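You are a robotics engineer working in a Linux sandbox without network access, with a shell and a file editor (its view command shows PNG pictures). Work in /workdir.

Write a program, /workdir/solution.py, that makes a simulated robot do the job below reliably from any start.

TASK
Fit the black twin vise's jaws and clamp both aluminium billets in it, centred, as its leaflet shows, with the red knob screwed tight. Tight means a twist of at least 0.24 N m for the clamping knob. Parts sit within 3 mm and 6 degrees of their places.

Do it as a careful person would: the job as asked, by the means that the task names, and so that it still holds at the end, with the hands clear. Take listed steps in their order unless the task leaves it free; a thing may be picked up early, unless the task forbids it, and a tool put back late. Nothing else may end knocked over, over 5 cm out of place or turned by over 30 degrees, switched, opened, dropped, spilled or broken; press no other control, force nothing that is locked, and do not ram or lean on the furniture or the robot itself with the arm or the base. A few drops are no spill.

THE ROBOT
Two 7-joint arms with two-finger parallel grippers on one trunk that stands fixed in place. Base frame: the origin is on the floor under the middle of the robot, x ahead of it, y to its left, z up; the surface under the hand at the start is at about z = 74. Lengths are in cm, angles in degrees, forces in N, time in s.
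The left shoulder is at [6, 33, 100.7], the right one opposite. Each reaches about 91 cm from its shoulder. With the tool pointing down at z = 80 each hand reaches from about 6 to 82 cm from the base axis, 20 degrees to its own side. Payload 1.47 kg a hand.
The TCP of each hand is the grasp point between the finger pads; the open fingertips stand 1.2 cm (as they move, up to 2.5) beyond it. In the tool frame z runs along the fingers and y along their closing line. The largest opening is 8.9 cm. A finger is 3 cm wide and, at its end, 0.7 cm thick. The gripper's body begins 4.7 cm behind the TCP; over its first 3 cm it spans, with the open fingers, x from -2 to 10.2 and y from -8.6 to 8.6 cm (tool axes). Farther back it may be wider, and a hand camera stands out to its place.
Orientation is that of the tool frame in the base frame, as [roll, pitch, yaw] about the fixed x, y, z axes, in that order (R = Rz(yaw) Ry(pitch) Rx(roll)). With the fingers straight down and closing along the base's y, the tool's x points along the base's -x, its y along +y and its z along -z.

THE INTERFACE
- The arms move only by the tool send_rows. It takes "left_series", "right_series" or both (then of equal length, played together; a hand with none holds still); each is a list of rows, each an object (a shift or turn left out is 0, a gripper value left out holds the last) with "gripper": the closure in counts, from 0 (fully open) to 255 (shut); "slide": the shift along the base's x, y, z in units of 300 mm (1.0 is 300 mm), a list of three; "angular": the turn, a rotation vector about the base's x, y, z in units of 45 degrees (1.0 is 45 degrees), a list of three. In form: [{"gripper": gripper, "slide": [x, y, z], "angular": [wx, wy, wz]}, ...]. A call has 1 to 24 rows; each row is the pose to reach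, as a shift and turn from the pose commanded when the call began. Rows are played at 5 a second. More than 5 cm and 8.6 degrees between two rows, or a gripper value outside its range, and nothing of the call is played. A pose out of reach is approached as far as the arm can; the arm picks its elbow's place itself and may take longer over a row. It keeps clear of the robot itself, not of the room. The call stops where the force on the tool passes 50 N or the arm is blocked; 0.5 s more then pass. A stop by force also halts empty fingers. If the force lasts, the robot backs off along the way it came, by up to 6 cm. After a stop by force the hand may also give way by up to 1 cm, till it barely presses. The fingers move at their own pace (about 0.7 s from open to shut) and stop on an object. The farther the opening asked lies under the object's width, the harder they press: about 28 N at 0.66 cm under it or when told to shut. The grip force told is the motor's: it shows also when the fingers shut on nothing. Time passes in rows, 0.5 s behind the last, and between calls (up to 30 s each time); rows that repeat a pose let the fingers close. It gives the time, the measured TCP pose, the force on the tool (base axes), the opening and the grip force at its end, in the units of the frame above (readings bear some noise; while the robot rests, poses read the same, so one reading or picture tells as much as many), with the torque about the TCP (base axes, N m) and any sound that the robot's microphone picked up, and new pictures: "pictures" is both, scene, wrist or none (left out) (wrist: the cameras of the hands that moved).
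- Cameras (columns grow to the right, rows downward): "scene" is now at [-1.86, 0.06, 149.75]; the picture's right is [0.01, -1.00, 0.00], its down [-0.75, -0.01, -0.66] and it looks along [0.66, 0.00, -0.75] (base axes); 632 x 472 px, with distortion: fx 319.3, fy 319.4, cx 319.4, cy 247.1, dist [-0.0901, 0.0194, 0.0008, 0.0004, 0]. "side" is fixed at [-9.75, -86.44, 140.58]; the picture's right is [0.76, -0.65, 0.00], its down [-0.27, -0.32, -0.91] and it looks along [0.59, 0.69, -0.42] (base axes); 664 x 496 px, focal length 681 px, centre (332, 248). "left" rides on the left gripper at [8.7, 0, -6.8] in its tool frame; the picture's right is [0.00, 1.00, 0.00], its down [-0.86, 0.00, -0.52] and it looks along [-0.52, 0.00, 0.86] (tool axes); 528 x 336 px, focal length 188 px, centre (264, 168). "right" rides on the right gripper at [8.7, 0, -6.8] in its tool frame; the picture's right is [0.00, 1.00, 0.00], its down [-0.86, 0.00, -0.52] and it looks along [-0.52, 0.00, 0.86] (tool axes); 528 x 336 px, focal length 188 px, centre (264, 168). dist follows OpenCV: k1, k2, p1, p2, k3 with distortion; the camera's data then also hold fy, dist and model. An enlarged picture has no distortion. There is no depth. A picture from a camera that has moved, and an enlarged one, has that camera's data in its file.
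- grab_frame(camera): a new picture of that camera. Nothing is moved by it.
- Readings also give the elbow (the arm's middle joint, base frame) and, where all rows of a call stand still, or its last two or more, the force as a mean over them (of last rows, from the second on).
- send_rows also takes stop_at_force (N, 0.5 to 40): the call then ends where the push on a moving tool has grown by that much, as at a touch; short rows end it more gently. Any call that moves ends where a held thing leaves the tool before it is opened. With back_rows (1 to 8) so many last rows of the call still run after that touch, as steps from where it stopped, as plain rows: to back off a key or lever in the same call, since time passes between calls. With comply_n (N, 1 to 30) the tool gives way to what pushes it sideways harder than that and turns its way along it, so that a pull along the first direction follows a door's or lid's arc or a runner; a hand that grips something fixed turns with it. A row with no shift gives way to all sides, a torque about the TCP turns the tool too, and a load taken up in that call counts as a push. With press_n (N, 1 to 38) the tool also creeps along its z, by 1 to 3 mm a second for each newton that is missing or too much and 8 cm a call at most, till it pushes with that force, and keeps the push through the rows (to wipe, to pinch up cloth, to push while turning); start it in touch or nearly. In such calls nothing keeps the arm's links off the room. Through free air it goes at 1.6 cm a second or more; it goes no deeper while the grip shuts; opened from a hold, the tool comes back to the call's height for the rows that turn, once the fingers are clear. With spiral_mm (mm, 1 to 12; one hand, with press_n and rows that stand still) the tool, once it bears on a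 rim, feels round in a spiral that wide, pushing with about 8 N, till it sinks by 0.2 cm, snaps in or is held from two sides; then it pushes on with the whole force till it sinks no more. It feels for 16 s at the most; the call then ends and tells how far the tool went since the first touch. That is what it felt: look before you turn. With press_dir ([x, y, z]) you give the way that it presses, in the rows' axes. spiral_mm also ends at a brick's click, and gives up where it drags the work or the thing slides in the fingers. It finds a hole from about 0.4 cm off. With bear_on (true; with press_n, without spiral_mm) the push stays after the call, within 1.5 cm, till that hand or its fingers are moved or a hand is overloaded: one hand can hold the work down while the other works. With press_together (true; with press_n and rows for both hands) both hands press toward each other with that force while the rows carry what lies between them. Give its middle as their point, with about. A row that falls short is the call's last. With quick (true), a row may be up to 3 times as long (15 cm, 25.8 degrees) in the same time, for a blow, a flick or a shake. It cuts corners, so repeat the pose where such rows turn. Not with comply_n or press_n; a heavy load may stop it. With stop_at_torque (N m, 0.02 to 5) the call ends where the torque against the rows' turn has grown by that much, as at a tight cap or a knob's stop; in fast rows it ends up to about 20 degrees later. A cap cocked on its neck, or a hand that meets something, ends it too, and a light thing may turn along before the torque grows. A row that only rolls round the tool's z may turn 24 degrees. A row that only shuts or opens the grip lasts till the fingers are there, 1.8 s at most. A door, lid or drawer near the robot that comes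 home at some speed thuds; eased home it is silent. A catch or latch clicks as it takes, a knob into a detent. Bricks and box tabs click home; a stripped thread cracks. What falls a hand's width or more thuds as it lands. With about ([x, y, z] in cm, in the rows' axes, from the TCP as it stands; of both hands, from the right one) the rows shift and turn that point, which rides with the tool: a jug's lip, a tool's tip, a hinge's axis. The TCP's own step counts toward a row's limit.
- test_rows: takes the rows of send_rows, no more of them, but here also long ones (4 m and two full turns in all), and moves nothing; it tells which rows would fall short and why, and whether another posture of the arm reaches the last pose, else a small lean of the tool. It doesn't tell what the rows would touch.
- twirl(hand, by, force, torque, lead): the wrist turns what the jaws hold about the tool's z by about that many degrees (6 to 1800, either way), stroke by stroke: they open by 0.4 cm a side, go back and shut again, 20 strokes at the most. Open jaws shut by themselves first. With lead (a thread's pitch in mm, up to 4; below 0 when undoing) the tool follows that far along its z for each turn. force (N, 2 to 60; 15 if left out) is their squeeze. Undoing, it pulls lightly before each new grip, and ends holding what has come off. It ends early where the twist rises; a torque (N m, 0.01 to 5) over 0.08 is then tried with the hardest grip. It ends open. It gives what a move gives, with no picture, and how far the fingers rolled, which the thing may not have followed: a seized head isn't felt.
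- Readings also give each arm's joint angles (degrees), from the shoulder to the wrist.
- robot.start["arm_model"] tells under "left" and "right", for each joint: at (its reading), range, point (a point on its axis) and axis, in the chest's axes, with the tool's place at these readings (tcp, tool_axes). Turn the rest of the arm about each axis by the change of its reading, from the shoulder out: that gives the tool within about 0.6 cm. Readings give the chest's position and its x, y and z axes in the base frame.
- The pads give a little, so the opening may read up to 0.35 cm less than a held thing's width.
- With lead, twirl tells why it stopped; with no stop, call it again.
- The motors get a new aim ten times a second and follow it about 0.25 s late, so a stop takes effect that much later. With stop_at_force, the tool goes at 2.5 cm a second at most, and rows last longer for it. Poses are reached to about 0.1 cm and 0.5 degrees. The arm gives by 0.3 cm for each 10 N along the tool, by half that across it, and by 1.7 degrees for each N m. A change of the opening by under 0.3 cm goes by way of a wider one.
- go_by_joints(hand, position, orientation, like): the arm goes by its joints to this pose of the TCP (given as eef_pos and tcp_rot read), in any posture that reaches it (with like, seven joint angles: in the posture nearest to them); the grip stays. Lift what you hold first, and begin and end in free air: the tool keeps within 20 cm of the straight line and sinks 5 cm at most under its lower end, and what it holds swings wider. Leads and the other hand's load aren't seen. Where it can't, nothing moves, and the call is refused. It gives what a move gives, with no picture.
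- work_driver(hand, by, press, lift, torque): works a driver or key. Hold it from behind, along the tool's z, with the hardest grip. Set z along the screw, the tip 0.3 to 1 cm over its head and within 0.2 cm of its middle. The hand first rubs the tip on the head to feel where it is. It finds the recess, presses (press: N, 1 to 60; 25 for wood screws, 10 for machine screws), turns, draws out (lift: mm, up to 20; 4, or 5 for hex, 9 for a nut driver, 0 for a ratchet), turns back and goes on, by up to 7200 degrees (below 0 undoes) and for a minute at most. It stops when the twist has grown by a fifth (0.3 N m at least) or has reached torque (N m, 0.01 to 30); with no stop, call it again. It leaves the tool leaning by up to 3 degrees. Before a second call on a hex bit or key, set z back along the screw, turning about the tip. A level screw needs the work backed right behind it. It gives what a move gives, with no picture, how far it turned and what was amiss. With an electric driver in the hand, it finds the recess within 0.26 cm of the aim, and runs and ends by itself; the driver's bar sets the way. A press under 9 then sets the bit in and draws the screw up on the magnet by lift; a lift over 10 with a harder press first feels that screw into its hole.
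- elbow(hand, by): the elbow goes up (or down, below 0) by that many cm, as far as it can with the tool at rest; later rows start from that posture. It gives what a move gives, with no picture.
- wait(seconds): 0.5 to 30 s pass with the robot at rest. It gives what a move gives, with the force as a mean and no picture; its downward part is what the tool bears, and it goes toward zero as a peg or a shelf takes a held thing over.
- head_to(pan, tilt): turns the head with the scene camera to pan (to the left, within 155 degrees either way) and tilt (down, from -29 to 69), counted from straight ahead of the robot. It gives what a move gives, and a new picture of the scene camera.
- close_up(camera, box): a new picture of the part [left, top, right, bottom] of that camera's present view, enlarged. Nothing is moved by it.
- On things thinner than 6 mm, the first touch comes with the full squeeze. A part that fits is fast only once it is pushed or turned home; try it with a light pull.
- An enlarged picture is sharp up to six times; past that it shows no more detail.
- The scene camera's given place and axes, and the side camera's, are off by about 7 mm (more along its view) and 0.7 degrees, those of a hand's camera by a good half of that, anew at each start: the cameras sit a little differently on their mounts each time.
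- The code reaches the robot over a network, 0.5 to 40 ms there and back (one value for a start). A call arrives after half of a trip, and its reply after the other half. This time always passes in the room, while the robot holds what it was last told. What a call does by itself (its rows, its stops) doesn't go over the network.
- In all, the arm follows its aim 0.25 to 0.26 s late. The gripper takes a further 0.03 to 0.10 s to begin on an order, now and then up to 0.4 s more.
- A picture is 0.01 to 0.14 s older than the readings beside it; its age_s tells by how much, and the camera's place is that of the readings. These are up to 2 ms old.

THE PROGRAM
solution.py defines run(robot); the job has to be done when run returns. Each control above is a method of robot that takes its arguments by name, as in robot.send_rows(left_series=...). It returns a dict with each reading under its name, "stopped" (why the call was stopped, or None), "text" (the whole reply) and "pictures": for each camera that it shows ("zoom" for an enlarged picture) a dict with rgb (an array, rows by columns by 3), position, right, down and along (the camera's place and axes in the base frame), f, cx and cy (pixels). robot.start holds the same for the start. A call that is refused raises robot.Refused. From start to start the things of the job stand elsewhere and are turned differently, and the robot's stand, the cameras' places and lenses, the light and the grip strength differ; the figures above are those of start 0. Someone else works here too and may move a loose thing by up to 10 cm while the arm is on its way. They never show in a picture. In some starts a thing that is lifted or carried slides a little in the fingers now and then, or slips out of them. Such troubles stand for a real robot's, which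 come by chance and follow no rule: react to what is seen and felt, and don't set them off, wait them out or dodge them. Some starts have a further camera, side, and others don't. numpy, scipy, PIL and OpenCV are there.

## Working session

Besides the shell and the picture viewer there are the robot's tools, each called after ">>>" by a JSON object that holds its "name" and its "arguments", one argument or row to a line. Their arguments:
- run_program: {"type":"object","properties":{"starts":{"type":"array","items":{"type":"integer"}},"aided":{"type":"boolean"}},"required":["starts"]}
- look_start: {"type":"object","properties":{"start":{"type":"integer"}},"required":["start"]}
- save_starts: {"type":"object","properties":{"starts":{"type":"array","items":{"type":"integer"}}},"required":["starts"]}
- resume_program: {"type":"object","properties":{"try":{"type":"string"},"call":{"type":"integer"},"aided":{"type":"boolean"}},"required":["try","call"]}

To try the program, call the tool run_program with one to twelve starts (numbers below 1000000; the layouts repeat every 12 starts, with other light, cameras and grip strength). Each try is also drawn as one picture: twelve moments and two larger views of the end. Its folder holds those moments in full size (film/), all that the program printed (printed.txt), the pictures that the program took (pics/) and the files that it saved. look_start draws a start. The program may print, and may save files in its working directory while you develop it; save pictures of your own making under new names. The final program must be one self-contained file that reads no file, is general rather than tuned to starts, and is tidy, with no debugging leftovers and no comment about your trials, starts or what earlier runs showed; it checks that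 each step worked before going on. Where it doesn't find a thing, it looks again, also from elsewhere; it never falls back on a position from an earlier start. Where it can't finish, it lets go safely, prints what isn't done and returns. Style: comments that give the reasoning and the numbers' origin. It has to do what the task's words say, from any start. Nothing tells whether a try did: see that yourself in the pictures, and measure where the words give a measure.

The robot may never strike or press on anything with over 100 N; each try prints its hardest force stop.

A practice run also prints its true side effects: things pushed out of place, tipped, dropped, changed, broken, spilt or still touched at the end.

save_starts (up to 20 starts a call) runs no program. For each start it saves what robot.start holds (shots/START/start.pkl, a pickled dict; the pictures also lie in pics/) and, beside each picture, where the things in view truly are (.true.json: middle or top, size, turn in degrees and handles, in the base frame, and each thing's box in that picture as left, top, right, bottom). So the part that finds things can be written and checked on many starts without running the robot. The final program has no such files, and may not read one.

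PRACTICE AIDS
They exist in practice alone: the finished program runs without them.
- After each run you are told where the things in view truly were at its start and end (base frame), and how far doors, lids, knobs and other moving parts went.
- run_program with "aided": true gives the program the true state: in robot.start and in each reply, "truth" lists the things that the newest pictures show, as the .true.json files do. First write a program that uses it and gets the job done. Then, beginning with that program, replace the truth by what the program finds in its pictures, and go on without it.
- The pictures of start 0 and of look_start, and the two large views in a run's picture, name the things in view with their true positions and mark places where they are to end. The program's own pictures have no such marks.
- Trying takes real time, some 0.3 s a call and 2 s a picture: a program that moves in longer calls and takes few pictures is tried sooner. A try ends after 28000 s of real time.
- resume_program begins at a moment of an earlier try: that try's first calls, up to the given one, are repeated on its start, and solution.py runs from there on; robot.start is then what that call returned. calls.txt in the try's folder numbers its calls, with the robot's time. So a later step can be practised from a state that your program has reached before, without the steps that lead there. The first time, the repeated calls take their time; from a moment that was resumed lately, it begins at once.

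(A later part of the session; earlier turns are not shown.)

```bash
cd /workdir && cat src/45_calibration.py src/50_relief.py src/60_grasps.py
```

```text
# ---------------------------------------------------------------------------
# Calibration: the cameras sit a little off their given places
# ---------------------------------------------------------------------------

class Calibration:
    """The vise's pose and each camera's true seat, from sightings of the vise from several sides.

    A hand camera's carrier is the tool as it reads; the head camera's is its given pose.
    """

    MOUNT_PLAY = np.repeat([0.5, 0.5], 3)       # cm and degrees, from the task's figures
    CARRIER_PLAY = np.repeat([0.02, 0.06], 3)   # what the tool's readings miss of its pose
    EDGE_PLAY = np.array([0.01, 0.01, 0.03, 0.4, 0.4, 0.08])  # bevels and glints shift the edges

    def __init__(self, mounts):
        self.given, self.mounts = dict(mounts), dict(mounts)
        self.sightings, self.vise = [], None

    def add(self, camera, view, fit):
        lever = np.eye(6)
        carrier = view.pose @ inv(self.mounts[camera])
        lever[:3, 3:] = np.cross(np.eye(3), fit.pose[:3, 3] - carrier[:3, 3]).T * np.pi / 180
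        spread = fit.spread + np.diag(self.EDGE_PLAY ** 2) + lever @ np.diag(self.CARRIER_PLAY ** 2) @ lever.T
        self.sightings.append((camera, carrier, inv(view.pose) @ fit.pose, inv(np.linalg.cholesky(spread))))

        def unpack(numbers):
            steps = numbers[4:].reshape(-1, 6)
            return level(*numbers[:4]), {name: nudged(self.given[name], step)
                                         for name, step in zip(self.given, steps)}

        def misses(numbers):
            vise, mounts = unpack(numbers)
            return np.concatenate([weight @ offset(vise, base @ mounts[name] @ seen)
                                   for name, base, seen, weight in self.sightings]
                                  + list(numbers[4:].reshape(-1, 6) / self.MOUNT_PLAY))

        start = np.r_[fit.pose[:3, 3], bearing(fit.pose[:, 0]), np.zeros(6 * len(self.given))]
        answer = least_squares(misses, start, loss="soft_l1", f_scale=2)
        self.vise, self.mounts = unpack(answer.x)
        self.misses = np.abs(answer.fun[:6 * len(self.sightings)]).reshape(-1, 6).max(1)
# ---------------------------------------------------------------------------
# What is in the way: the height of everything on the table
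# ---------------------------------------------------------------------------

CLUTTER_STEP = 0.5


def table_hues(view, bed, table):
    """The hues, beside the bed's, that cover a twentieth or more of the table near the robot."""
    cells = work_area(table, CLUTTER_STEP)
    near = view.shows(view.pixels(cells)) & (cells[..., 0] < np.mean(WORK_X))
    hues, found = (colours(view, cells) - bed)[near][:, 1:], []
    rest = hues
    while len(rest):
        tree = cKDTree(rest)
        counts = tree.query_ball_point(rest[::20], 0.05, return_length=True)
        if counts.max() < len(hues) / 20:
            break
        found.append(np.median(rest[tree.query_ball_point(rest[::20][counts.argmax()], 0.05)], 0))
        rest = rest[norm(rest - found[-1], axis=1) > 0.12]
    return found


def bare_table(view, bed, hues):
    """Where the picture shows bare table, lit or shaded."""
    shades = log_colours(view.smooth) - bed
    bare = np.zeros(shades.shape[:2], bool)
    for hue in hues:
        bare |= (norm(shades[..., 1:] - hue, axis=-1) < 0.15) & (shades[..., 0] > -0.1)
    return cv2.morphologyEx(bare.astype(np.float32), cv2.MORPH_OPEN, np.ones((3, 3)))


def carve_clutter(views, masks, table, known):
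    """How high other things than the known may stand: up to where a view looks past them at the table."""
    cells = work_area(table, CLUTTER_STEP)
    heights = np.zeros(cells.shape[:2], np.float32)
    taken = Relief(table, heights, known).lack(cells[:, :, None], 0.9) < 0.1
    for height in np.arange(0.5, 27):  # the leaflet, the tallest thing, is 27 cm high
        for view, mask in zip(views, masks):
            pixels = view.pixels(cells[taken] + UP * height)
            spots = np.clip(pixels.round(), 0, view.size - 1).astype(int)
            taken[taken] = ~(view.shows(pixels) & (mask[spots[:, 1], spots[:, 0]] > 0))
        heights[taken] = height + 1
    # Specks are grain; gaps come from glints and print in the table's colour.
    return ndimage.grey_closing(heights * ndimage.binary_opening(heights > 0, np.ones((3, 3))), 9)


class Relief:
    """A height map of the clutter and of things with known shapes, given as (shape, pose)."""

    STEP = 0.1
    CORNER = np.array([WORK_X[0], WORK_Y[0]]) - (CLUTTER_STEP - STEP) / 2

    def __init__(self, table, clutter, things):
        fine = round(CLUTTER_STEP / self.STEP)
        self.heights = (table + np.kron(clutter, np.ones((fine, fine)))).astype(np.float32)
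        self.grown = {}
        for shape, pose in things:
            for hull, planes in zip(shape.hulls, shape.lumps_at(pose)):
                self.stamp(apply(pose, hull.points), planes)

    def cells(self, points):
        return tuple(np.clip((points[..., k] - float(self.CORNER[k])) / self.STEP + 0.5, 0,
                             self.heights.shape[k] - 1).astype(np.int32) for k in (0, 1))

    def stamp(self, corners, planes):
        rows, columns = (np.arange(ticks.min(), ticks.max() + 1) for ticks in self.cells(corners))
        places = self.CORNER + self.STEP * grid(rows, columns)
        rise = np.where(np.abs(planes[:, 2]) < 1e-6, 1e-6, planes[:, 2])
        cuts = -(places @ planes[:, :2].T + planes[:, 3]) / rise
        top, bottom = cuts[..., rise > 0].min(-1), cuts[..., rise < 0].max(-1)
        patch = np.ix_(rows, columns)
        self.heights[patch] = np.where(top > bottom, np.maximum(top, self.heights[patch]), self.heights[patch])

    def lack(self, points, margin):
        """How far each set of points is under the top of something within margin of it."""
        if margin not in self.grown:
            disc = norm(grid(*[span(margin, self.STEP)] * 2), axis=-1) < margin + self.STEP / 2
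            self.grown[margin] = cv2.dilate(self.heights, disc.astype(np.uint8))
        return (self.grown[margin][self.cells(points)] - points[..., 2]).max(-1)

    def room(self, points, table):
        """The distance from each point to the nearest thing, or to the rim of the work area."""
        bare = np.pad(self.heights[1:-1, 1:-1] < table + 0.2, 1).astype(np.uint8)
        return self.STEP * cv2.distanceTransform(bare, cv2.DIST_L2, 5)[self.cells(points)]
# ---------------------------------------------------------------------------
# Choosing grasps
# ---------------------------------------------------------------------------

FULL_GAP = 8.9
SLACK = 0.9        # how much wider than a part the fingers come and go
PAD = (1.6, 4.0)   # half width and length
ARM_REACH = 63.8   # shoulder to wrist joint, 1 cm short of the stretched arm
CAMERA_MOUNT = frame((8.65, 0, -6.78), turn((0, -31.15, 0)) @ turn((0, 0, 90)))


def tip_length(gap):
    """How far the fingertips stand beyond the TCP: the fingers swing on links 5.5 cm long."""
    return np.sqrt(5.5 ** 2 - (gap / 2 - 0.9) ** 2) - 3.0


def hand_shape(gap, slack=0.0):
    """The room that the hand takes, in the tool frame, as it opens from gap by slack."""
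    shape, tip, inner, outer = Shape("hand"), tip_length(gap), gap / 2, (gap + slack) / 2
    for side in (-1, 1):
        def layer(width, thickness, back):
            return block((-width, width), (side * inner, side * (outer + thickness)), [tip - back])

        shape.lump(layer(PAD[0], 0.7, 0), layer(1.0, 1.4, 0.4), layer(PAD[0], 1.9, 4.0),
                   layer(PAD[0], 1.9, 5.5), layer(0.9, 3.3, 5.5), layer(0.9, 4.2, 7.5))
    shape.lump(oblong(2.6, 5.2, -4.7), oblong(3.6, 5.2, -9))
    shape.lump(block((7.5, 11.2), (-1.6, 1.6), (-9, -6.1)))    # camera
    shape.lump(block((-5.5, -3), (-1.8, 1.8), (-13, -8.8)))    # box on the back
    return shape


def arm_stretch(tools, shoulder):
    """For tool poses: the wrist joint's distance from the shoulder, and the last joint's angle.

    The wrist joint lies 24.7 cm behind the TCP and 7.6 cm beside the tool's axis (arm_model); the last
    joint reads 0 with the camera facing away from the shoulder.
    """
    x, y, z, place = (tools[..., :3, k] for k in range(4))
    out = place - 24.7 * z - shoulder
    ahead, aside, along = ((out * axis).sum(-1) for axis in (x, y, z))
    return np.hypot(along, np.hypot(ahead, aside) - 7.6), np.degrees(np.arctan2(aside, ahead))


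class Grasps:
    """All ways to hold a shape: the tool's pose in the part's frame, the width held and a cost."""

    # By the ends, both pads bear fully. Across, a ledge or a slope leaves them less.
    ACROSS = {FIXED: 1.5, SLIDING: 5.0, BILLET: 0.0, WEDGE: 0.5}

    def __init__(self, shape):
        self.shape, self.hands = shape, {}
        skin = shape.skin(0.2)
        middle = (shape.corners.max(0) + shape.corners.min(0)) / 2
        rows = []
        for yaw in range(0, SAME_AFTER[shape], 90):
            closing = turn(UP * yaw)[:, 0]
            depths = skin @ closing
            width = round(np.ptp(depths), 1)
            faces = skin[depths > depths.max() - 0.25], skin[depths < depths.min() + 0.25]
            centre = np.r_[middle[:2], np.mean([face[:, 2].mean() for face in faces])]
            extra = self.ACROSS.get(shape, 0.0) * (yaw % 180 == 0)
            self.hands[width] = hand_shape(width, SLACK).skin(0.6).astype(np.float32)
            for lean in range(0, 360, 10):
                ahead = turn(closing * lean) @ -UP
                axes = np.c_[np.cross(closing, ahead), closing, ahead]
                local = [(face - centre) @ axes for face in faces]
                nearest = ((skin - centre) @ ahead).min()
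                for aside, tip in product(span(0 if shape is KNOB else 1.5, 0.5), np.arange(-2, 2, 0.25)):
                    # Skin points on the pads, at 0.04 square cm each.
                    area = 0.04 * min(((abs(face[:, 0] - aside) < PAD[0]) & (face[:, 2] < tip)
                                       & (face[:, 2] > tip - PAD[1])).sum() for face in local)
                    back = tip - tip_length(width)
                    if area > 2.5 and back - nearest < 3.8:  # the palm is 4.7 cm behind the TCP
                        cost = extra + 8 / area + abs(aside) + 2 * max(0.4 - tip, 0)
                        rows.append((frame(centre + axes @ (aside, 0, back), axes), width, cost))
        self.poses, self.widths, self.costs = map(np.array, zip(*rows))

    def at(self, pose, rise, relief, shoulders):
        """What each grasp costs each hand more with the part at this pose; infinite if it cannot be."""
        tools = pose @ self.poses
        lean = slant(-tools[:, :3, 2].T)
        costs = []
        for shoulder in shoulders:
            stretch, roll = arm_stretch(raised(tools, rise), shoulder)
            cost = 0.5 * np.maximum(stretch - ARM_REACH + 1.5, 0) + np.maximum(abs(roll) - 120, 0) / 30
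            costs.append(np.where((stretch < ARM_REACH) & (abs(roll) < 155) & (lean < 52), cost, np.inf))
        # Leaning costs, and more so with the camera on the low side, where it sees little.
        common = (lean / 30) ** 2 + 2 * np.maximum(-tools[:, 2, 0], 0)
        for width, skin in self.hands.items():
            tried = np.flatnonzero((self.widths == width) & np.isfinite(costs).any(0))
            moves = tools[tried, :3].astype(np.float32)
            points = (moves[:, :, :3] @ skin.T + moves[:, :, 3:]).transpose(0, 2, 1)
            # Margins of one, three and six times the error in a measured place.
            for margin, above, price in ((0.15, 0.2, np.inf), (0.4, 0.3, 4.0), (0.9, 0.3, 1.0)):
                common[tried] += np.where(relief.lack(points, margin) > -above, price, 0)
        return costs + common


class Stop:
    """A place for a part, which the hand reaches from rise above, and what each grasp costs there.

    Where a part is only picked up, the hand may also cant outward as though the part leant a little:
    each 5 degrees reach 2 cm farther, and the part squares itself between the pads.
    """

    def __init__(self, grasps, pose, rise, relief, shoulders, cants=()):
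        self.pose = pose
        likes = [(pose @ level(yaw=yaw), 0.0) for yaw in range(0, 360, SAME_AFTER[grasps.shape])]
        middle = apply(pose, grasps.shape.corners).mean(0)
        outward = min((middle - shoulder for shoulder in shoulders), key=norm) * [1, 1, 0]
        if norm(outward) > ARM_REACH + 5:
            axis = np.cross(outward, UP) / norm(outward)
            likes += [(frame(middle, turn(axis * cant)) @ frame(-middle) @ like, 0.08 * cant ** 2)
                      for like, _ in likes for cant in cants]
        self.poses = [like for like, _ in likes]
        costs = np.array([grasps.at(like, rise, relief, shoulders) + extra for like, extra in likes])
        self.costs, self.choice = costs.min(0), costs.argmin(0)


class Leg:
    """The best way for one hand to bring a part from one stop to another."""

    def __init__(self, grasps, start, end):
        costs = grasps.costs + start.costs + end.costs
        best = self.hand, index = np.unravel_index(costs.argmin(), costs.shape)
        self.start, self.end = start.poses[start.choice[best]], end.poses[end.choice[best]]
        self.shape, self.grasp, self.width = grasps.shape, grasps.poses[index], grasps.widths[index]
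        self.cost = costs[best] + 0.08 * norm(offset(self.start, self.end)[:2])
```

```bash
cd /workdir && cat src/70_robot.py src/75_dev.py
```

```text
# ---------------------------------------------------------------------------
# The robot
# ---------------------------------------------------------------------------

def given_pose(picture):
    axes = np.c_[picture["right"], picture["down"], picture["along"]]
    return frame(picture["position"], Rotation.from_matrix(axes).as_matrix())


class Rig:
    """The robot's controls, its newest readings and its cameras."""

    def __init__(self, robot):
        self.robot, self.readings = robot, dict(robot.start)
        self.calibration = Calibration({"scene": np.eye(4), "left": CAMERA_MOUNT, "right": CAMERA_MOUNT})

    def call(self, control, **arguments):
        reply = getattr(self.robot, control)(**arguments)
        self.readings.update(reply)
        return reply

    def tool(self, side):
        axes = Rotation.from_euler("xyz", self.readings[side + "_tcp_rot"], degrees=True).as_matrix()
        return frame(self.readings[side + "_eef_pos"], axes)

    def view(self, camera, box=None):
        if box is None:
            picture = self.call("grab_frame", camera=camera)["pictures"][camera]
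        else:
            picture = self.call("close_up", camera=camera, box=[int(edge) for edge in box])["pictures"]["zoom"]
        carrier = given_pose(picture) if camera == "scene" else self.tool(camera)
        return View(picture["rgb"], picture["f"], (picture["cx"], picture["cy"]),
                    carrier @ self.calibration.mounts[camera])

    def close_up(self, camera, whole, points):
        """The points enlarged, by no more than the six times that stay sharp."""
        low, high = whole.box(points, 4)
        size = np.maximum(high - low, whole.size // 5)
        low = np.clip((low + high - size) // 2, 0, whole.size - size)
        return self.view(camera, np.r_[low, low + size])

    def panorama(self):
        """The work area from the head, put together from close-ups."""
        whole = self.view("scene")
        low, high = whole.box(block(WORK_X, WORK_Y, [TABLE_Z]), 0)
        size = whole.size * 2 // 11
        counts = np.ceil((high - low) / (size - 4)).astype(int)
        corners = grid(*map(np.linspace, low, high - size, counts)).reshape(-1, 2)
        tiles = [self.view("scene", np.r_[corner, corner + size]) for corner in corners]
        focal = tiles[0].focal
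        centre = np.max([tile.centre * focal / tile.focal for tile in tiles], 0)
        extent = np.max([centre + (tile.size - tile.centre) * focal / tile.focal for tile in tiles], 0)
        rgb = np.zeros((int(extent[1]), int(extent[0]), 3), np.uint8)
        for tile in tiles:
            scale = focal / tile.focal
            cv2.warpAffine(tile.rgb, np.c_[np.eye(2) * scale, centre - scale * tile.centre],
                           rgb.shape[1::-1], rgb, borderMode=cv2.BORDER_TRANSPARENT)
        return View(rgb, focal, centre + 0.5, tiles[0].pose)


def pointing_down(place, yaw, lean=0.0, toward=0.0):
    """A tool pose with the camera toward yaw and the fingers leaning toward a bearing."""
    return frame(place, turn(turn(UP * toward) @ (0, -lean, 0)) @ turn(UP * yaw) @ np.diag([1, -1, -1]))


class Hand:
    """One arm. aim is the pose last commanded, from which rows count."""

    POSTURE = (-20, -22.5, -12, 125, -5, 77, 4.5)  # joint angles when parked, elbow up

    def __init__(self, rig, side):
        self.rig, self.side, self.aim = rig, side, rig.tool(side)
        chest = frame(rig.readings["chest position"], np.transpose(rig.readings["chest axes"]))
        self.shoulder = apply(chest, rig.readings["arm_model"][side]["point"][0])
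        self.outward = np.sign(self.shoulder[1] - chest[1, 3])
        self.load = None  # the shape held, and its pose in the tool frame

    @property
    def pose(self):
        return self.rig.tool(self.side)

    @property
    def gap(self):
        return self.rig.readings[self.side + "_finger_gap"]

    @property
    def force(self):
        return np.array(self.rig.readings[self.side + "_wrist_force"])

    def lumps(self):
        """What of the hand is in its camera's way: the fingers and the body."""
        return hand_shape(self.gap).lumps_at(self.pose)[:3]

    def send(self, rows, **options):
        return self.rig.call("send_rows", **{self.side + "_series": rows}, **options)["stopped"]

    def grip(self, gap):
        self.send([{"gripper": round(255 * float(np.clip(1 - gap / FULL_GAP, 0, 1)))}])

    def play(self, poses, **options):
        """Goes through the poses; returns why it stopped, or None."""
        for first in range(0, len(poses), 20):  # 20 rows turn less than half a turn
            batch = poses[first:first + 20]
            steps = [offset(self.aim, pose) for pose in batch]
            stopped = self.send([{"slide": (step[:3] / 30).tolist(), "angular": (step[3:] / 45).tolist()}
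                                 for step in steps], **options)
            if stopped:
                # The command then lies on the rows' line, as far along as the tool got.
                line = [nudged(start, offset(start, end) * share)
                        for start, end in zip([self.aim] + batch, batch) for share in np.linspace(0, 1, 30)]
                self.aim = min(line, key=lambda pose: norm(offset(pose, self.pose) / np.repeat([1, 10], 3)))
                return stopped
            self.aim = batch[-1]
        return None

    def path(self, start, goal, stride):
        """Poses along a straight line, turning the way that keeps the last joint off its limit."""
        def split(pose):
            axis = np.cross(-UP, pose[:3, 2])
            lean = axis / max(norm(axis), 1e-9) * slant(-pose[:3, 2])
            out = bearing(pose[:3, 3] - self.shoulder)
            return np.r_[pose[:3, 3], lean, out + wrap(bearing(turn(-lean) @ pose[:3, 0]) - out)]

        first, last = split(start), split(goal)
        change = last - first
        count = int(max(norm(change[:3]) / stride, (norm(change[3:6]) + abs(change[6])) / 7.5)) + 1
        return [frame(row[:3], turn(row[3:6])) @ pointing_down((0, 0, 0), row[6])
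                for row in np.linspace(first, last, count + 1)[1:]]

    def follow(self, poses):
        stopped = self.play(poses)
        if stopped:
            raise Setback(f"the {self.side} arm stopped: {stopped}")

    def go(self, goal, stride=3.5):
        self.follow(self.path(self.aim, goal, stride))

    def rise(self, height):
        self.go(raised(self.aim, height), 1.5)

    def feel(self, goal, force, stride=0.4):
        """Goes slowly toward the goal; tells whether a touch of this force ended the move."""
        return self.play(self.path(self.aim, goal, stride), stop_at_force=force) is not None

    def travel(self, goal, relief):
        """Goes straight to the goal, but as much higher as it takes to pass over everything."""
        skin, above = hand_shape(self.gap).skin(1.2), 3.0
        if self.load:
            skin, above = np.r_[skin, apply(self.load[1], self.load[0].skin(1.2))], 1.2
        poses = [self.aim] + self.path(self.aim, goal, 1.5 if self.load else 3.0)
        heights = np.array([pose[2, 3] for pose in poses])
        needs = heights + relief.lack(np.array([apply(pose, skin) for pose in poses]), 1.5) + above
        # The arm lags by a row and cuts corners: be up a row early, and make one hump of all.
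        needs = np.maximum(ndimage.maximum_filter1d(needs, 3), heights)
        needs = np.minimum(np.maximum.accumulate(needs), np.maximum.accumulate(needs[::-1])[::-1])
        poses = [raised(pose, lift) for pose, lift in zip(poses, needs - heights)]
        if needs[0] > heights[0] + 0.1:
            self.go(poses[0], 1.5)
        self.follow([pose for start, end in zip(poses, poses[1:]) for pose in self.path(start, end, 3.5)])
        if needs[-1] > heights[-1]:
            self.go(goal, 1.5)

    def park(self, relief=None):
        """Goes beside the trunk, high over the table's edge and out of the head's sight."""
        yaw = 35 * self.outward
        goal = pointing_down(self.shoulder + (30, 21 * self.outward, 4.3), yaw)
        if norm(offset(self.aim, goal)) < 0.5:
            return
        if relief:
            self.travel(goal, relief)
        else:
            self.go(goal)
        # The elbow wanders over many moves, and the reach with it.
        if np.abs(np.subtract(self.rig.readings[self.side + "_joint angles"], self.POSTURE)).max() > 25:
            self.rig.call("go_by_joints", hand=self.side, position=goal[:3, 3].tolist(),
                          orientation=[180, 0, float(yaw)], like=list(self.POSTURE))
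import pickle, time
np.set_printoptions(suppress=True, precision=2, linewidth=200)
TRACE, OVER, KEEP, CALLS = [], [], [], [0, 0.0]
def trace(*a):
    TRACE.append('%d %.0fs ' % tuple(CALLS) + ' '.join('%.2f' % x if isinstance(x, (float, np.floating)) else str(x) for x in a))
def overlay(v, fit, cover, hand=None):
    im = (255 * (v.rgb / 255.) ** .75).astype(np.uint8)
    P, runs, n = edges_in_sight(v, fit.shape, fit.pose, cover)
    for a, r in zip(v.pixels(apply(fit.pose, P)), runs):
        cv2.line(im, tuple(((a - r * .2) * 16).astype(int)), tuple(((a + r * .2) * 16).astype(int)), (0, 255, 0), 1, cv2.LINE_AA, 4)
    im = cv2.resize(im, (528, 336))
    cv2.putText(im, '#%d ' % len(OVER) + TRACE[-1][:24], (3, 16), 0, .6, (0, 255, 255), 1)
    OVER.append(im); KEEP.append(dict(rgb=v.rgb, f=v.focal, c=v.centre + .5, cam=v.pose, shape=fit.shape.name, pose=fit.pose, cover=cover, tag=TRACE[-1], args=fit.args, truth=getattr(fit, 'truth', None), tool=hand and hand.pose))
_fit = Fit.__init__
def _fit2(self, views, shape, guess, play, reach, cover=(), axes=np.eye(3)):
    _fit(self, views, shape, guess, play, reach, cover, axes); self.args = (guess, play, reach, axes)
Fit.__init__ = _fit2
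_call = Rig.call
def _call2(self, control, **k):
    r = _call(self, control, **k); CALLS[0] += 1; CALLS[1] = self.readings['t']
    if r.get('stopped') and 'as was asked' not in r['stopped']: trace('STOP', control, r['stopped'])
    for l in r['text'].splitlines():
        if any(w in l.lower() for w in ('sound', 'heard', 'click', 'thud', 'short')): trace('TEXT', l[:200])
    return r
Rig.call = _call2
def dev_vise(job, hand):
    v = job.rig.view(hand.side)
    cover = hand.lumps() + job.lumps()[len(VISE.lumps):] + hand.load[0].lumps_at(hand.pose @ hand.load[1])
    f = Fit([v], VISE, job.vise, (.1, .1, .1, .1, .1, .2), .15, cover)
    trace('visefit', f.share, offset(job.vise, f.pose))
def dev_save():
    open('trace.txt', 'w').write('\n'.join(TRACE) + '\n')
    pickle.dump(dict(over=OVER, keep=KEEP), open('dev.pkl', 'wb'))
def dev_truth(job, fit):
    c = apply(fit.pose, (fit.shape.corners.max(0) + fit.shape.corners.min(0)) / 2)
    T = [t for t in job.rig.readings.get('truth') or [] if t['name'] == fit.shape.name]
    if not T: return ''
    t = fit.truth = min(T, key=lambda t: norm(t['centre'] - c))
    return 'err %s tilt %s/%.0f' % (c - t['centre'], t['tilt'], slant(fit.pose[:3, 2]))
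```

```bash
cd /workdir && cat src/80_job.py
```

```text
# ---------------------------------------------------------------------------
# The job
# ---------------------------------------------------------------------------

class Part:
    def __init__(self, shape, pose):
        self.shape, self.pose = shape, pose
        self.seen_close = False


class Job:
    # Hand poses for calibrating: distance back from the vise, roll, lean, and the lean's bearing.
    # Rolls tell a camera's seat from the vise's place across the tool, leans along it.
    SIGHTINGS = ((3, 145, 10, 0), (0, 70, 32, 60), (8, 65, 0, 0), (2, 0, 20, 0),
                 (0, -70, 32, -60), (3, -110, 10, 0))

    def __init__(self, robot):
        self.rig = Rig(robot)
        self.hands = [Hand(self.rig, side) for side in ("left", "right")]
        self.shoulders = [hand.shoulder for hand in self.hands]
        self.grasps = {shape: Grasps(shape) for shape in LOOKS}
        self.beds = {}     # the bed's colour in each camera
        self.clutter = None
        self.loose, self.filled = [], []

    @property
    def vise(self):
        return self.rig.calibration.vise

    @property
    def table(self):
        return self.vise[2, 3] - BED_HEIGHT

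    def things(self, without=None, loose=True):
        return ([(VISE, self.vise)] + [(seat.shape, self.vise @ seat.pose) for seat in self.filled]
                + [(part.shape, part.pose) for part in self.loose if loose and part is not without])

    def lumps(self, without=None, loose=True):
        return [lump for shape, pose in self.things(without, loose) for lump in shape.lumps_at(pose)]

    def relief(self, without=None):
        return Relief(self.table, self.clutter, self.things(without))

    # -- looking ------------------------------------------------------------

    def take_stock(self):
        """Finds the vise, calibrates the cameras on it and maps the clutter."""
        calibration = self.rig.calibration
        for hand in self.hands:
            hand.grip(FULL_GAP)
            hand.park()
        for pan in (0, 12, -12):
            self.rig.call("head_to", pan=pan, tilt=47)
            panorama = self.rig.panorama()
            fit = find_vise(panorama)
            if fit:
                break
        else:
            raise GiveUp("the vise was not found")
        calibration.add("scene", panorama, fit)
        self.beds["scene"] = bed_colour(panorama, fit.pose)
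        shots = [("scene", panorama, panorama.pose)]
        for hand in self.hands:
            shots += self.tour(hand)
        for camera, view, carrier in shots:
            view.pose = carrier @ calibration.mounts[camera]
        trace("vise", offset(level(68, -3, 80, 90), self.vise), calibration.misses)  # DEV
        self.find_loose(panorama)
        hues = table_hues(panorama, self.beds["scene"], self.table)
        masks = [bare_table(view, self.beds[camera], hues) for camera, view, _ in shots]
        for mask in masks[1:]:
            mask[len(mask) * 5 // 6:] = 0  # the gripper's body mirrors the table
        self.clutter = carve_clutter([view for _, view, _ in shots], masks, self.table, self.things())

    def tour(self, hand):
        """Takes a hand over its half of the table and round the vise; returns its pictures."""
        shots, beds = [], []
        for x, y in ((56, 38), (74, 24), (58, 22)):
            hand.go(pointing_down((x, y * hand.outward, self.table + 26), 0, 25))
            shots.append((hand.side, self.rig.view(hand.side), hand.pose))
        out = bearing(self.vise[:3, 3] - hand.shoulder)
        for back, roll, lean, toward in self.SIGHTINGS:
            place = self.vise[:3, 3] - back * turn(UP * out)[:, 0]
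            pose = pointing_down(place, out + roll, lean, out + toward) @ level(z=-13)
            short = max(arm_stretch(pose, hand.shoulder)[0] - ARM_REACH, 0)
            hand.go(frame(-1.2 * short * turn(UP * out)[:, 0]) @ pose)
            whole = self.rig.view(hand.side)
            shots.append((hand.side, whole, hand.pose))
            guess = search(whole, VISE, [raised(self.vise, z) for z in span(2.5, 0.5)],
                           block(span(3.6, 0.15), span(3.6, 0.15), [0]), 0.1, hand.lumps())
            views = [whole] + [self.rig.close_up(hand.side, whole, apply(guess, block(half, (-4.5, 4.5), (0, 1.5))))
                               for half in ((-11.5, 0.5), (-0.5, 11.5))]
            for reach in (0.4, 0.12):
                fit = Fit(views, VISE, guess, (1, 1, 1, 1.5, 1.5, 2), reach, hand.lumps())
                guess = fit.pose
            trace("sighting", fit.share)  # DEV
            if fit.share > 0.55:
                self.rig.calibration.add(hand.side, whole, fit)
                beds.append(bed_colour(whole, fit.pose))
        hand.go(frame((-8, 0, 8)) @ hand.aim)
        hand.park()
        if len(beds) < 3:
            raise GiveUp(f"the {hand.side} camera does not make out the vise")
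        self.beds[hand.side] = np.r_[np.min(beds, 0)[0], np.median(beds, 0)[1:]]
        return shots

    def find_loose(self, view):
        """Renews the list of loose parts from the head's view."""
        before, self.loose = self.loose, []
        for step in STEPS:
            shape, count = step[0].shape, sum(seat not in self.filled for seat in step)
            fits = find_parts(view, shape, self.beds["scene"], self.table, self.lumps(loose=False)) if count else []
            for fit in sorted(fits, key=lambda fit: -fit.merit)[:count]:
                trace("found", shape.name, fit.merit, fit.others, offset(np.eye(4), fit.pose)[[0, 1, 5]])  # DEV
                if fit.merit > 0.48:
                    same = [part for part in before if part.shape is shape and part.seen_close
                            and norm(offset(part.pose, fit.pose)[:3]) < 0.4
                            and abs(part.pose[:3, 0] @ fit.pose[:3, 0]) > 0.995]
                    self.loose.append(same[0] if same else Part(shape, fit.pose))

    def survey(self):
        relief = self.relief()
        for hand in self.hands:
            hand.park(relief)
        self.find_loose(self.rig.panorama())

    def hand_view(self, hand, shape, pose, margin):
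        whole = self.rig.view(hand.side)
        around = apply(pose, shape.corners)[:, None] + block(*[(-margin, margin)] * 3)
        return self.rig.close_up(hand.side, whole, around.reshape(-1, 3))

    def look_closely(self, hand, part):
        """Measures the part from just above; it may have been moved while the arm came."""
        view = self.hand_view(hand, part.shape, part.pose, 1.0)
        cover = self.lumps(part) + hand.lumps()
        fit = stand_fit(view, part.shape, part.pose, 0.8, self.beds[hand.side], cover)
        change = offset(part.pose, fit.pose)
        trace("close", fit.share, fit.others, change); overlay(view, fit, cover)  # DEV
        if fit.share < 0.35:
            part.seen_close = False
            raise Setback(f"the {part.shape.name} is not where it was")
        if part.shape is KNOB:
            change[5] = 0
        part.pose, part.seen_close = nudged(part.pose, change), True
        if norm(change[:3]) > 0.5 or norm(change[3:]) > 6:
            raise Setback(f"the {part.shape.name} lies otherwise than it seemed")

    def measure_grasp(self, hand, part):
        """How the part sits in the fingers, while it still stands: its height and its lean are known then."""
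        closing = hand.pose[:3, 1] * [1, 1, 0] / norm(hand.pose[:2, 1])
        axes = np.c_[np.cross(closing, UP), closing, UP]
        # The pads have centred and squared it.
        twist = 0 if part.shape is KNOB else (bearing(closing) - bearing(part.pose[:, 0]) + 45) % 90 - 45
        guess = nudged(part.pose, np.r_[0, 0, 0, UP * twist])
        depths = (apply(guess, part.shape.corners) - hand.pose[:3, 3]) @ closing
        guess = frame(-closing * (depths.max() + depths.min()) / 2) @ guess
        view = self.hand_view(hand, part.shape, guess, 0.8)
        fit = Fit([view], part.shape, guess, (0.1, 0.005, 0.005, 0.05, 0.05, 0.05), 0.2, hand.lumps(), axes)
        trace("grasp", fit.share, offset(inv(hand.pose) @ guess, inv(hand.pose) @ fit.pose)[:3], dev_truth(self, fit)); overlay(view, fit, hand.lumps(), hand)  # DEV
        hand.load = part.shape, inv(hand.pose) @ fit.pose

    def measure_load(self, hand):
        """Measures how the part sits in the fingers: it can only shift and turn along the pads."""
        shape, held = hand.load
        guess, axes = hand.pose @ held, hand.pose[:3, :3]
        view = self.hand_view(hand, shape, guess, 0.8)
        poses = [nudged(guess, np.array([0, 0, 0, 0, pitch, 0]), axes) for pitch in span(0, 4)]
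        guess = search(view, shape, poses, block([0], [0], span(1.2, 0.05)), 0.05, hand.lumps())
        fit = Fit([view], shape, guess, (0.03, 0.005, 0.2, 0.05, 0.7, 0.05), 0.2, hand.lumps(), axes)
        trace("held", fit.share, offset(held, inv(hand.pose) @ fit.pose)[[0, 2, 4]], hand.gap, dev_truth(self, fit)); overlay(view, fit, hand.lumps(), hand)  # DEV
        if fit.share < 0.3:
            raise Setback(f"the {shape.name} is not seen in the fingers")
        change = offset(hand.pose @ held, fit.pose)
        if norm(change[:3]) > 0.12 or norm(change[3:]) > 3:
            hand.load = shape, inv(hand.pose) @ fit.pose

    # -- planning -----------------------------------------------------------

    def plan(self, seats):
        """The part to take next, its first leg, and the seat at the leg's end (None on the table)."""
        shape = seats[0].shape
        grasps, options = self.grasps[shape], []
        for part in [part for part in self.loose if part.shape is shape]:
            relief = self.relief(part)
            start = Stop(grasps, part.pose, 6, relief, self.shoulders, cants=(4, 8))
            ends = [Stop(grasps, self.vise @ seat.pose, seat.entry + 1, relief, self.shoulders) for seat in seats]
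            if shape is KNOB:
                # Turning needs the tool on the knob's axis, and the fingertips above the billets.
                tips = grasps.poses[:, 2, 3] - tip_length(grasps.widths)
                ends[0].costs[:, (grasps.poses[:, 2, 2] > -0.999) | (tips < 1.9)] = np.inf
            direct = [(Leg(grasps, start, end), seat) for end, seat in zip(ends, seats)]
            options += [(leg.cost, part, leg, seat) for leg, seat in direct]
            if min(leg.cost for leg, _ in direct) > 10:
                for pose in self.free_places(part, relief):
                    stop = Stop(grasps, pose, 6, relief, self.shoulders)
                    leg = Leg(grasps, start, stop)
                    options.append((leg.cost + 3 + min(Leg(grasps, stop, end).cost for end in ends), part, leg, None))
        if not options:
            raise Setback(f"no {shape.name} is in sight")
        cost, part, leg, seat = min(options, key=lambda option: option[0])
        trace("plan", shape.name, cost, leg.cost, leg.hand, leg.width, slant(-leg.grasp[:3, 2]), leg.start[:3, 3], leg.end[:3, 3])  # DEV
        if not np.isfinite(cost):
            raise Setback(f"no hand can get at the {shape.name}")
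        return part, leg, seat

    def free_places(self, part, relief):
        """Poses on bare table, in easy reach, where a part can be set down for a new grip."""
        cells = work_area(self.table, 1.0).reshape(-1, 3)
        crowding = 4 * np.maximum(9 - relief.room(cells, self.table), 0)
        detour = norm(cells - part.pose[:3, 3], axis=1) + norm(cells - self.vise[:3, 3], axis=1)
        for shoulder in self.shoulders:
            strain = 4 * np.maximum(norm((cells - shoulder)[:, :2], axis=1) - ARM_REACH - 3, 0)
            place = cells[np.argmin(crowding + strain + 0.2 * detour)]
            for yaw in range(0, SAME_AFTER[part.shape], 45):
                yield level(*place, yaw)

    # -- handling -----------------------------------------------------------

    def pick(self, hand, part, leg):
        grasp = inv(part.pose) @ leg.start @ leg.grasp
        hand.grip(leg.width + SLACK)
        hand.travel(raised(part.pose @ grasp, 6), self.relief())
        self.look_closely(hand, part)
        if hand.feel(part.pose @ grasp, 6):
            raise Setback(f"the fingers met something at the {part.shape.name}")
        hand.grip(leg.width - 1.0)
        trace("gripped", hand.gap, hand.force, offset(hand.aim, hand.pose))  # DEV
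        if abs(hand.gap + 0.1 - leg.width) > 0.35:
            raise Setback(f"the fingers did not close on the {part.shape.name} as they should")
        self.loose.remove(part)
        self.measure_grasp(hand, part)
        hand.rise(1.5)
        self.measure_load(hand)

    def release(self, hand):
        hand.grip(hand.gap + SLACK)
        hand.load = None
        hand.rise(5)

    def set_down(self, hand, pose):
        shape = hand.load[0]
        hand.travel(raised(pose, 1.2) @ inv(hand.load[1]), self.relief())
        self.measure_load(hand)
        hand.go(raised(pose, 0.8) @ inv(hand.load[1]))
        hand.feel(raised(hand.aim, -1.3), 3, 0.25)
        self.loose.append(Part(shape, pose))
        self.release(hand)

    def insert(self, hand, seat, pose):
        hand.travel(raised(pose, seat.entry + 1.2) @ inv(hand.load[1]), self.relief())
        for shift in range(3):
            self.measure_load(hand)
            tool = pose @ inv(hand.load[1])
            hand.go(raised(tool, seat.entry + 0.4), 1.0)
            touched = hand.feel(raised(tool, -0.6), 6, 0.25)
            miss = offset(np.eye(4), inv(pose) @ hand.pose @ hand.load[1])
            trace("down", shift, touched, miss, hand.force)  # DEV
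            limit = {WEDGE: 1.0, FIXED: 0.6}.get(seat.shape, 0.3)
            if miss[2] < limit:
                break
            hand.send([{}] * 3, press_n=10, spiral_mm=3, press_dir=[0, 0, -1])
            hand.aim = hand.pose
            miss = offset(np.eye(4), inv(pose) @ hand.pose @ hand.load[1])
            trace("spiral", miss, hand.force)  # DEV
            if miss[2] < limit:
                break
            hand.rise(1.0)
            hand.aim = hand.pose
        else:
            raise GiveUp(f"the {seat.shape.name} does not go in")
        if seat.shape is SLIDING:
            hand.rise(0.15)
            hand.feel(frame(-0.5 * pose[:3, 0]) @ hand.aim, 3, 0.1)
            trace("slid", offset(np.eye(4), inv(pose) @ hand.pose @ hand.load[1]), hand.force)  # DEV
        if seat.shape is KNOB:
            for _ in range(3):
                reply = self.rig.call("twirl", hand=hand.side, by=1800, force=25, torque=0.35, lead=1.25)
                trace("twirl", [l for l in reply["text"].splitlines() if not l.startswith(("left", "chest", "head"))], hand.pose[:3, 3])  # DEV
                if "twist" in reply["text"]:
                    break
            hand.aim = hand.pose
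        self.release(hand)
        view = self.hand_view(hand, seat.shape, pose, 1.0)
        cover = self.lumps() + hand.lumps()
        fit = Fit([view], seat.shape, pose, (.3, .3, .2, 2, 2, 3), 0.3, cover)
        trace("placed", fit.share, offset(np.eye(4), inv(pose) @ fit.pose), dev_truth(self, fit)); overlay(view, fit, cover)  # DEV
        self.filled.append(seat)

    def run(self):
        self.take_stock()
        for step in STEPS:
            for _ in range(6):
                seats = [seat for seat in step if seat not in self.filled]
                if not seats:
                    break
                try:
                    part, leg, seat = self.plan(seats)
                    hand = self.hands[leg.hand]
                    self.pick(hand, part, leg)
                    if seat:
                        self.insert(hand, seat, leg.end)
                    else:
                        self.set_down(hand, leg.end)
                except Setback as setback:
                    print(str(setback)[:150])
                    trace("SETBACK", setback)  # DEV
                    for hand in self.hands:
                        if hand.aim[2, 3] < 100:
                            self.release(hand)
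                self.survey()
            else:
                raise GiveUp("too many tries")


def run(robot):
    try:
        Job(robot).run()
    except GiveUp as reason:
        print("Not done:", reason)
    finally:  # DEV
        dev_save()  # DEV
```

View /workdir/start0/pics/000_scene.png

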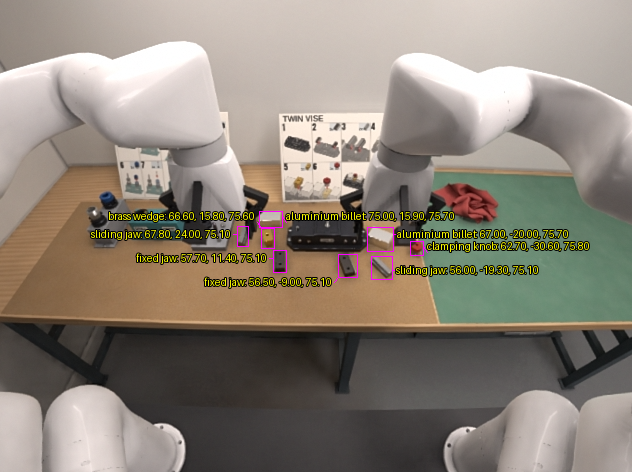

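```bash
cd /workdir && cat runs/011_start1/trace.txt | cut -c1-260; ls runs/011_start1 runs; cat tools/ov.py; ls v | head -50
```

```text
26 29s sighting 0.85
30 33s sighting 0.86
34 35s sighting 0.83
38 39s sighting 0.85
42 43s sighting 0.84
46 46s sighting 0.85
61 68s sighting 0.85
65 72s sighting 0.86
69 74s sighting 0.82
73 77s sighting 0.86
77 81s sighting 0.82
81 85s sighting 0.84
84 93s vise [ 0.02  0.01 -0.12  0.    0.   -0.06] [0.23 0.63 1.42 1.01 1.41 1.76 1.07 1.74 1.4  2.38 1.15 1.81 0.95]
84 93s found fixed jaw 0.76 [94, 47] [55.74  5.34 73.96]
84 93s found fixed jaw 0.75 [42, 92] [ 62.47 -20.22 -90.78]
84 93s found sliding jaw 0.84 [32, 78] [  55.81   15.3  -102.35]
84 93s found sliding jaw 0.80 [77, 36] [ 74.51 -23.26  87.48]
84 93s found aluminium billet 0.81 [52] [ 80.04 -11.19   4.54]
84 93s found aluminium billet 0.77 [63] [75.41 16.57 30.07]
84 93s found brass wedge 0.74 [53] [66.52 14.24 68.83]
84 93s found clamping knob 0.62 [34] [ 81.28 -29.65  74.  ]
84 93s plan fixed jaw 1.84 1.84 1 7.00 0.00 [ 62.47 -20.22  73.88] [ 68.01 -11.99  79.88]
88 100s close 0.74 [57, 43] [ 0.01 -0.    0.   -0.06 -0.01  0.08]
90 105s gripped 6.99 [-1.9 -0.7 -0.2] [-0.03  0.1  -0.05  0.04  0.01  0.  ]
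92 105s grasp 0.64 [-0.06 -0.   -0.  ] err [-0.05 -0.06 -0.11] tilt 0/0
95 106s held 0.71 [ 0.   -0.01 -0.8 ] 6.99 err [-0.03  0.   -0.15] tilt 0/1
100 113s held 0.68 [-0.02  0.01 -0.84] 6.99 err [ 0.06  0.03 -0.14] tilt 0/1
102 116s down 0 True [ 0.05 -0.01  0.    0.01 -0.04  0.16] [-0.1  0.6 -3.9]
106 119s placed 0.79 [ 0.07 -0.   -0.05  0.12 -1.    0.12] err [ 0.02  0.04 -0.16] tilt 0/1
117 124s found fixed jaw 0.76 [94, 49] [55.73  5.36 74.01]
117 124s found sliding jaw 0.83 [32, 77] [  55.8    15.31 -102.32]
117 124s found sliding jaw 0.80 [76, 35] [ 74.5  -23.25  87.44]
117 124s found aluminium billet 0.80 [51] [ 80.02 -11.18   4.64]
117 124s found aluminium billet 0.79 [64] [75.38 16.59 30.1 ]
117 124s found brass wedge 0.74 [53] [66.5  14.26 68.83]
117 124s found clamping knob 0.61 [33] [ 81.27 -29.65  74.  ]
117 124s plan fixed jaw 2.62 2.62 0 7.00 0.00 [55.73  5.36 73.88] [68.03  6.01 79.88]
121 133s close 0.78 [66, 42] [-0.03 -0.03  0.01  0.18 -0.05  0.03]
123 138s gripped 6.96 [-0.6 -0.5 -0.1] [-0.    0.   -0.04 -0.22 -0.09 -0.03]
125 138s grasp 0.62 [-0.07  0.   -0.  ] err [-0.01  0.06 -0.11] tilt 0/0
128 139s held 0.69 [ 0.   -0.01 -0.58] 6.96 err [-0.04  0.02 -0.13] tilt 0/1
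134 147s held 0.66 [-0.02  0.01 -0.66] 6.96 err [-0.03 -0.05 -0.11] tilt 0/1
136 149s down 0 True [-0.08  0.05  1.43  0.04  0.01  0.26] [ 0.4 -0.7 -2.9]
137 154s STOP send_rows stopped in row 3 (left hand): it sank and bears again, or is held from two sides; the commanded pose is now the measured one
137 154s spiral [ 0.07  0.01  0.   -0.16  0.21 -0.24] [-0.5  0.2 -2. ]
141 156s placed 0.76 [ 0.14  0.03 -0.09 -0.07  1.97 -0.29] err [ 0.05 -0.14 -0.22] tilt 0/2
153 163s found sliding jaw 0.82 [32, 76] [  55.81   15.31 -102.3 ]
153 163s found sliding jaw 0.80 [76, 34] [ 74.51 -23.26  87.4 ]
153 163s found aluminium billet 0.80 [50] [ 80.03 -11.19   4.63]
153 163s found aluminium billet 0.78 [64] [75.39 16.59 30.08]
153 163s found brass wedge 0.75 [53] [66.51 14.25 68.76]
153 163s found clamping knob 0.61 [33] [ 81.28 -29.65  74.  ]
153 163s plan sliding jaw 3.57 3.57 1 7.00 0.00 [ 74.51 -23.26  73.88] [68.02 -5.12 79.88]
157 170s close 0.70 [36, 27] [-0.06  0.04 -0.01  0.09 -0.    0.11]
159 175s gripped 6.97 [-1.  -0.7 -0.1] [ 0.    0.14  0.08 -0.15 -0.1  -0.01]
161 175s grasp 0.67 [-0.07 -0.   -0.  ] err [-0.05  0.11 -0.12] tilt 0/0
164 176s held 0.71 [ 0.   -0.02 -0.43] 6.97 err [ 0.04  0.09 -0.13] tilt 0/1
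169 184s held 0.72 [ 0.01 -0.02 -0.22] 6.97 err [ 0.06 -0.12 -0.17] tilt 0/0
171 186s down 0 True [-0.02  0.02  0.37  0.    0.36 -0.04] [-0.2 -1.  -2.5]
172 195s STOP send_rows stopped in row 3 (right hand): it sank and bears again, or is held from two sides; the commanded pose is now the measured one
172 195s spiral [ 0.18 -0.05 -0.02  0.3   0.16  0.16] [ 0.6  1.3 -1. ]
174 197s slid [-0.02 -0.02  0.17  0.4  -0.14  0.16] [-0.5 -0.1 -2. ]
178 199s placed 0.60 [-0.1  -0.01  0.02 -0.41  0.95 -0.34] err [ 0.02  0.02 -0.1 ] tilt 0/1
190 206s found sliding jaw 0.81 [33, 75] [  55.81   15.31 -102.31]
190 206s found aluminium billet 0.81 [51] [ 80.04 -11.19   4.62]
190 206s found aluminium billet 0.78 [64] [75.39 16.58 30.07]
190 206s found brass wedge 0.75 [53] [66.52 14.25 68.77]
190 206s found clamping knob 0.61 [33] [ 81.28 -29.65  74.  ]
190 206s plan sliding jaw 3.86 3.86 1 7.00 0.00 [55.81 15.31 73.88] [68.02 -0.86 79.88]
195 215s close 0.69 [35, 28] [-0.06 -0.15 -0.   -0.05  0.01  0.21]
197 219s gripped 7.00 [-1.1 -0.9  0.6] [-0.02 -0.08 -0.03 -0.16  0.15 -0.2 ]
199 219s grasp 0.64 [-0.02  0.   -0.  ] err [-0.05 -0.11 -0.12] tilt 0/0
202 220s held 0.66 [ 0.02 -0.02 -0.14] 7.00 err [-0.04 -0.12 -0.13] tilt 0/0
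207 228s held 0.73 [ 0.01 -0.01 -0.57] 7.00 err [ 0.04  0.08 -0.19] tilt 0/1
209 230s down 0 True [-0.    0.05 -0.01  0.01 -0.21  0.06] [ 0.4  0.2 -2.4]
211 232s slid [-0.02  0.07  0.05 -0.09 -0.21 -0.04] [-0.1  1.2 -2.3]
215 234s placed 0.81 [-0.24  0.03 -0.03 -0.24  2.75 -0.09] err [-0.01 -0.09 -0.14] tilt 0/3
227 241s found aluminium billet 0.81 [51] [ 80.02 -11.19   4.66]
227 241s found aluminium billet 0.78 [64] [75.38 16.59 30.1 ]
227 241s found brass wedge 0.74 [53] [66.5  14.25 68.82]
227 241s found clamping knob 0.61 [33] [ 81.27 -29.65  74.  ]
227 241s plan aluminium billet 2.38 2.38 0 7.00 10.00 [75.38 16.59 73.88] [68.02  2.14 81.28]
232 250s close 0.91 [47] [-0.15 -0.1  -0.01  0.07 -0.09  0.19]
234 255s gripped 7.00 [-1.8  0.4  0.6] [ 0.11 -0.04 -0.02  0.05  0.26  0.05]
236 255s grasp 0.65 [-0.01  0.   -0.  ] err [-0.04 -0.   -0.07] tilt 0/0
239 256s held 0.85 [ 0.03 -0.06 -0.31] 7.00 err [-0.08 -0.08 -0.04] tilt 0/0
243 261s held 0.84 [ 0.03 -0.06 -0.39] 7.00 err [ 0.03 -0.04 -0.02] tilt 0/1
245 264s down 0 True [-0.   -0.03  0.    0.02  0.11 -0.11] [-0.3  0.1 -0.6]
247 266s TEXT left hand out of reach, approached as far as the arm can: row 4 (row 4: the arm is stretched; short by 1.1 cm and 0.0 degrees)
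249 266s placed 0.93 [-0.03 -0.05  0.    0.2   0.3  -0.09] err [-0.02 -0.07 -0.06] tilt 0/0
262 274s found aluminium billet 0.81 [51] [ 80.04 -11.18   4.62]
262 274s found brass wedge 0.73 [53] [66.51 14.26 68.78]
262 274s found clamping knob 0.61 [33] [ 81.28 -29.65  74.  ]
262 274s plan aluminium billet 4.68 4.68 1 7.00 20.00 [ 80.15 -11.15  73.89] [68.01 -8.12 81.28]
268 284s close 0.83 [43] [-0.08  0.02 -0.02  0.01 -0.04  0.07]
270 288s gripped 7.06 [0.1 0.4 0.2] [-0.01  0.05 -0.    0.08  0.21 -0.32]
272 288s grasp 0.73 [-0.03 -0.   -0.01] err [-0.08 -0.04 -0.09] tilt 0/0
275 289s held 0.83 [0.02 0.02 0.55] 7.06 err [-0.   -0.06 -0.14] tilt 0/1
280 297s held 0.74 [ 0.02 -0.02 -0.28] 7.06 err [ 0.01  0.06 -0.1 ] tilt 0/0
282 300s down 0 True [-0.05 -0.06  0.01 -0.    0.1  -0.03] [ 0.2 -0.2 -1.8]
286 302s placed 0.89 [-0.05 -0.05 -0.08 -0.63 -0.03  0.05] err [-0.01  0.04 -0.15] tilt 0/1
298 309s found brass wedge 0.73 [52] [66.5  14.26 68.82]
298 309s found clamping knob 0.62 [34] [ 81.27 -29.64  58.  ]
298 309s plan brass wedge 7.43 7.43 0 5.00 20.00 [66.5  14.26 73.88] [68.02 -2.99 80.38]
303 317s close 0.72 [41] [-0.06 -0.01 -0.02  0.03 -0.03 -0.2 ]
305 322s gripped 4.98 [-0.6 -0.4  0.5] [-0.05 -0.02 -0.04 -0.1   0.17  0.44]
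307 322s grasp 0.70 [0. 0. 0.] err [-0.    0.06 -0.14] tilt 0/0
310 323s held 0.70 [ 0.01 -0.03 -0.18] 4.98 err [-0.    0.08 -0.08] tilt 0/0
313 326s held 0.77 [ 0.01 -0.    0.17] 4.98 err [-0.01  0.15 -0.12] tilt 0/0
316 333s down 0 False [ 0.09 -0.01 -0.3  -0.04  0.05  0.32] [-0.6  0.2  2.6]
320 336s placed 0.76 [ 0.07  0.02 -0.31  0.18 -0.09 -0.25] err [ 0.    0.08 -0.12] tilt 0/0
332 342s found clamping knob 0.62 [35] [ 81.29 -29.65  58.  ]
332 342s plan clamping knob 11.52 4.10 1 3.50 20.00 [ 81.29 -29.65  73.88] [ 72.   -25.    73.88]
336 350s close 0.54 [21] [-0.16  0.06  0.01  0.02 -0.02  8.  ]
338 355s gripped 3.49 [-0.8  0.5 -0.1] [ 0.07  0.07  0.03 -0.19  0.13  0.23]
340 355s grasp 0.54 [-0.01 -0.   -0.01] err [-0.03  0.   -0.16] tilt 0/0
343 356s held 0.59 [ 0.05 -0.1  -0.36] 3.49 err [-0.01  0.04 -0.04] tilt 0/0
347 359s held 0.60 [ 0.05 -0.11 -0.46] 3.49 err [-0.05 -0.    0.02] tilt 0/0
362 369s found clamping knob 0.62 [34] [ 72.12 -25.05  78.  ]
362 369s plan clamping knob 4.42 4.42 1 3.50 0.00 [ 72.12 -25.05  73.88] [68.02 -2.99 84.2 ]
366 375s close 0.60 [27] [-0.17  0.05  0.01 -0.02 -0.05 -4.04]
368 380s gripped 3.71 [ 0.1 -0.5  1.1] [ 0.11  0.02  0.01 -0.18  0.09  0.2 ]
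370 380s grasp 0.65 [-0.04 -0.   -0.  ] err [-0.09  0.06 -0.16] tilt 0/0
373 381s held 0.73 [0.01 0.01 0.49] 3.71 err [-0.13  0.05 -0.16] tilt 0/1
377 386s held 0.64 [0.01 0.01 0.35] 3.71 err [-0.02 -0.06 -0.09] tilt 0/0
379 389s down 0 True [ 0.03  0.09 -0.16 -0.06 -0.09 -0.04] [ 0.3 -0.1  0.1]
380 454s twirl ['t: 454.2', 'right_eef_pos: [68.01, -3.0, 88.09]', 'right_tcp_rot: [179.6, -0.4, -140.6]', 'right_wrist_force: [-0.6, -0.2, 0.1]', 'right_mean force: [-0.03, -0.26, -0.15]', 'right_torque: [0.02, 0.04, -0.01]', 'right_finger_gap: 5.62', 'right_
381 518s twirl ['t: 517.9', 'right_eef_pos: [67.93, -2.98, 87.88]', 'right_tcp_rot: [179.6, -0.4, -140.7]', 'right_wrist_force: [-0.2, 0.4, -0.4]', 'right_mean force: [0.12, 0.03, -0.2]', 'right_torque: [0.0, -0.01, -0.03]', 'right_finger_gap: 5.52', 'right_gr
382 549s STOP twirl the twist at the wrist rose to the torque asked for
382 549s twirl ['t: 549.3', 'right_eef_pos: [68.04, -3.03, 87.78]', 'right_tcp_rot: [-179.9, 0.3, -16.6]', 'right_wrist_force: [0.4, -1.0, -0.3]', 'right_mean force: [-0.18, 0.04, -0.13]', 'right_torque: [0.02, 0.01, -0.02]', 'right_finger_gap: 5.22', 'right_g
386 552s placed 0.24 [ 0.2  -0.05  0.08  0.49 -0.27  0.  ] err [-0.17  0.08  0.93] tilt 0/1
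runs:
001_start0
003_start2
004_start0
005_start0
006_start0
007_start0
007_start1
007_start10
007_start11
007_start2
007_start3
007_start4
007_start5
007_start6
007_start7
007_start8
007_start9
008_start0
009_start0
010_start0
011_start1

runs/011_start1:
calls.txt
dev.pkl
film
film.png
pics
printed.txt
solution.py
trace.txt
import sys; from lg import *
d=pickle.load(open(f'/workdir/runs/{int(sys.argv[1]):03d}_start{sys.argv[2]}/dev.pkl','rb'))
I=[int(a) for a in sys.argv[3:]] or range(len(d['over']))
n=len(I); cols=2 if n<=4 else 3 if n<=9 else 4 if n<=16 else 6
mont([d['over'][i] for i in I],cols,'a.png',min(1,3/cols))
a.png
b.png
c.png
d.png
```

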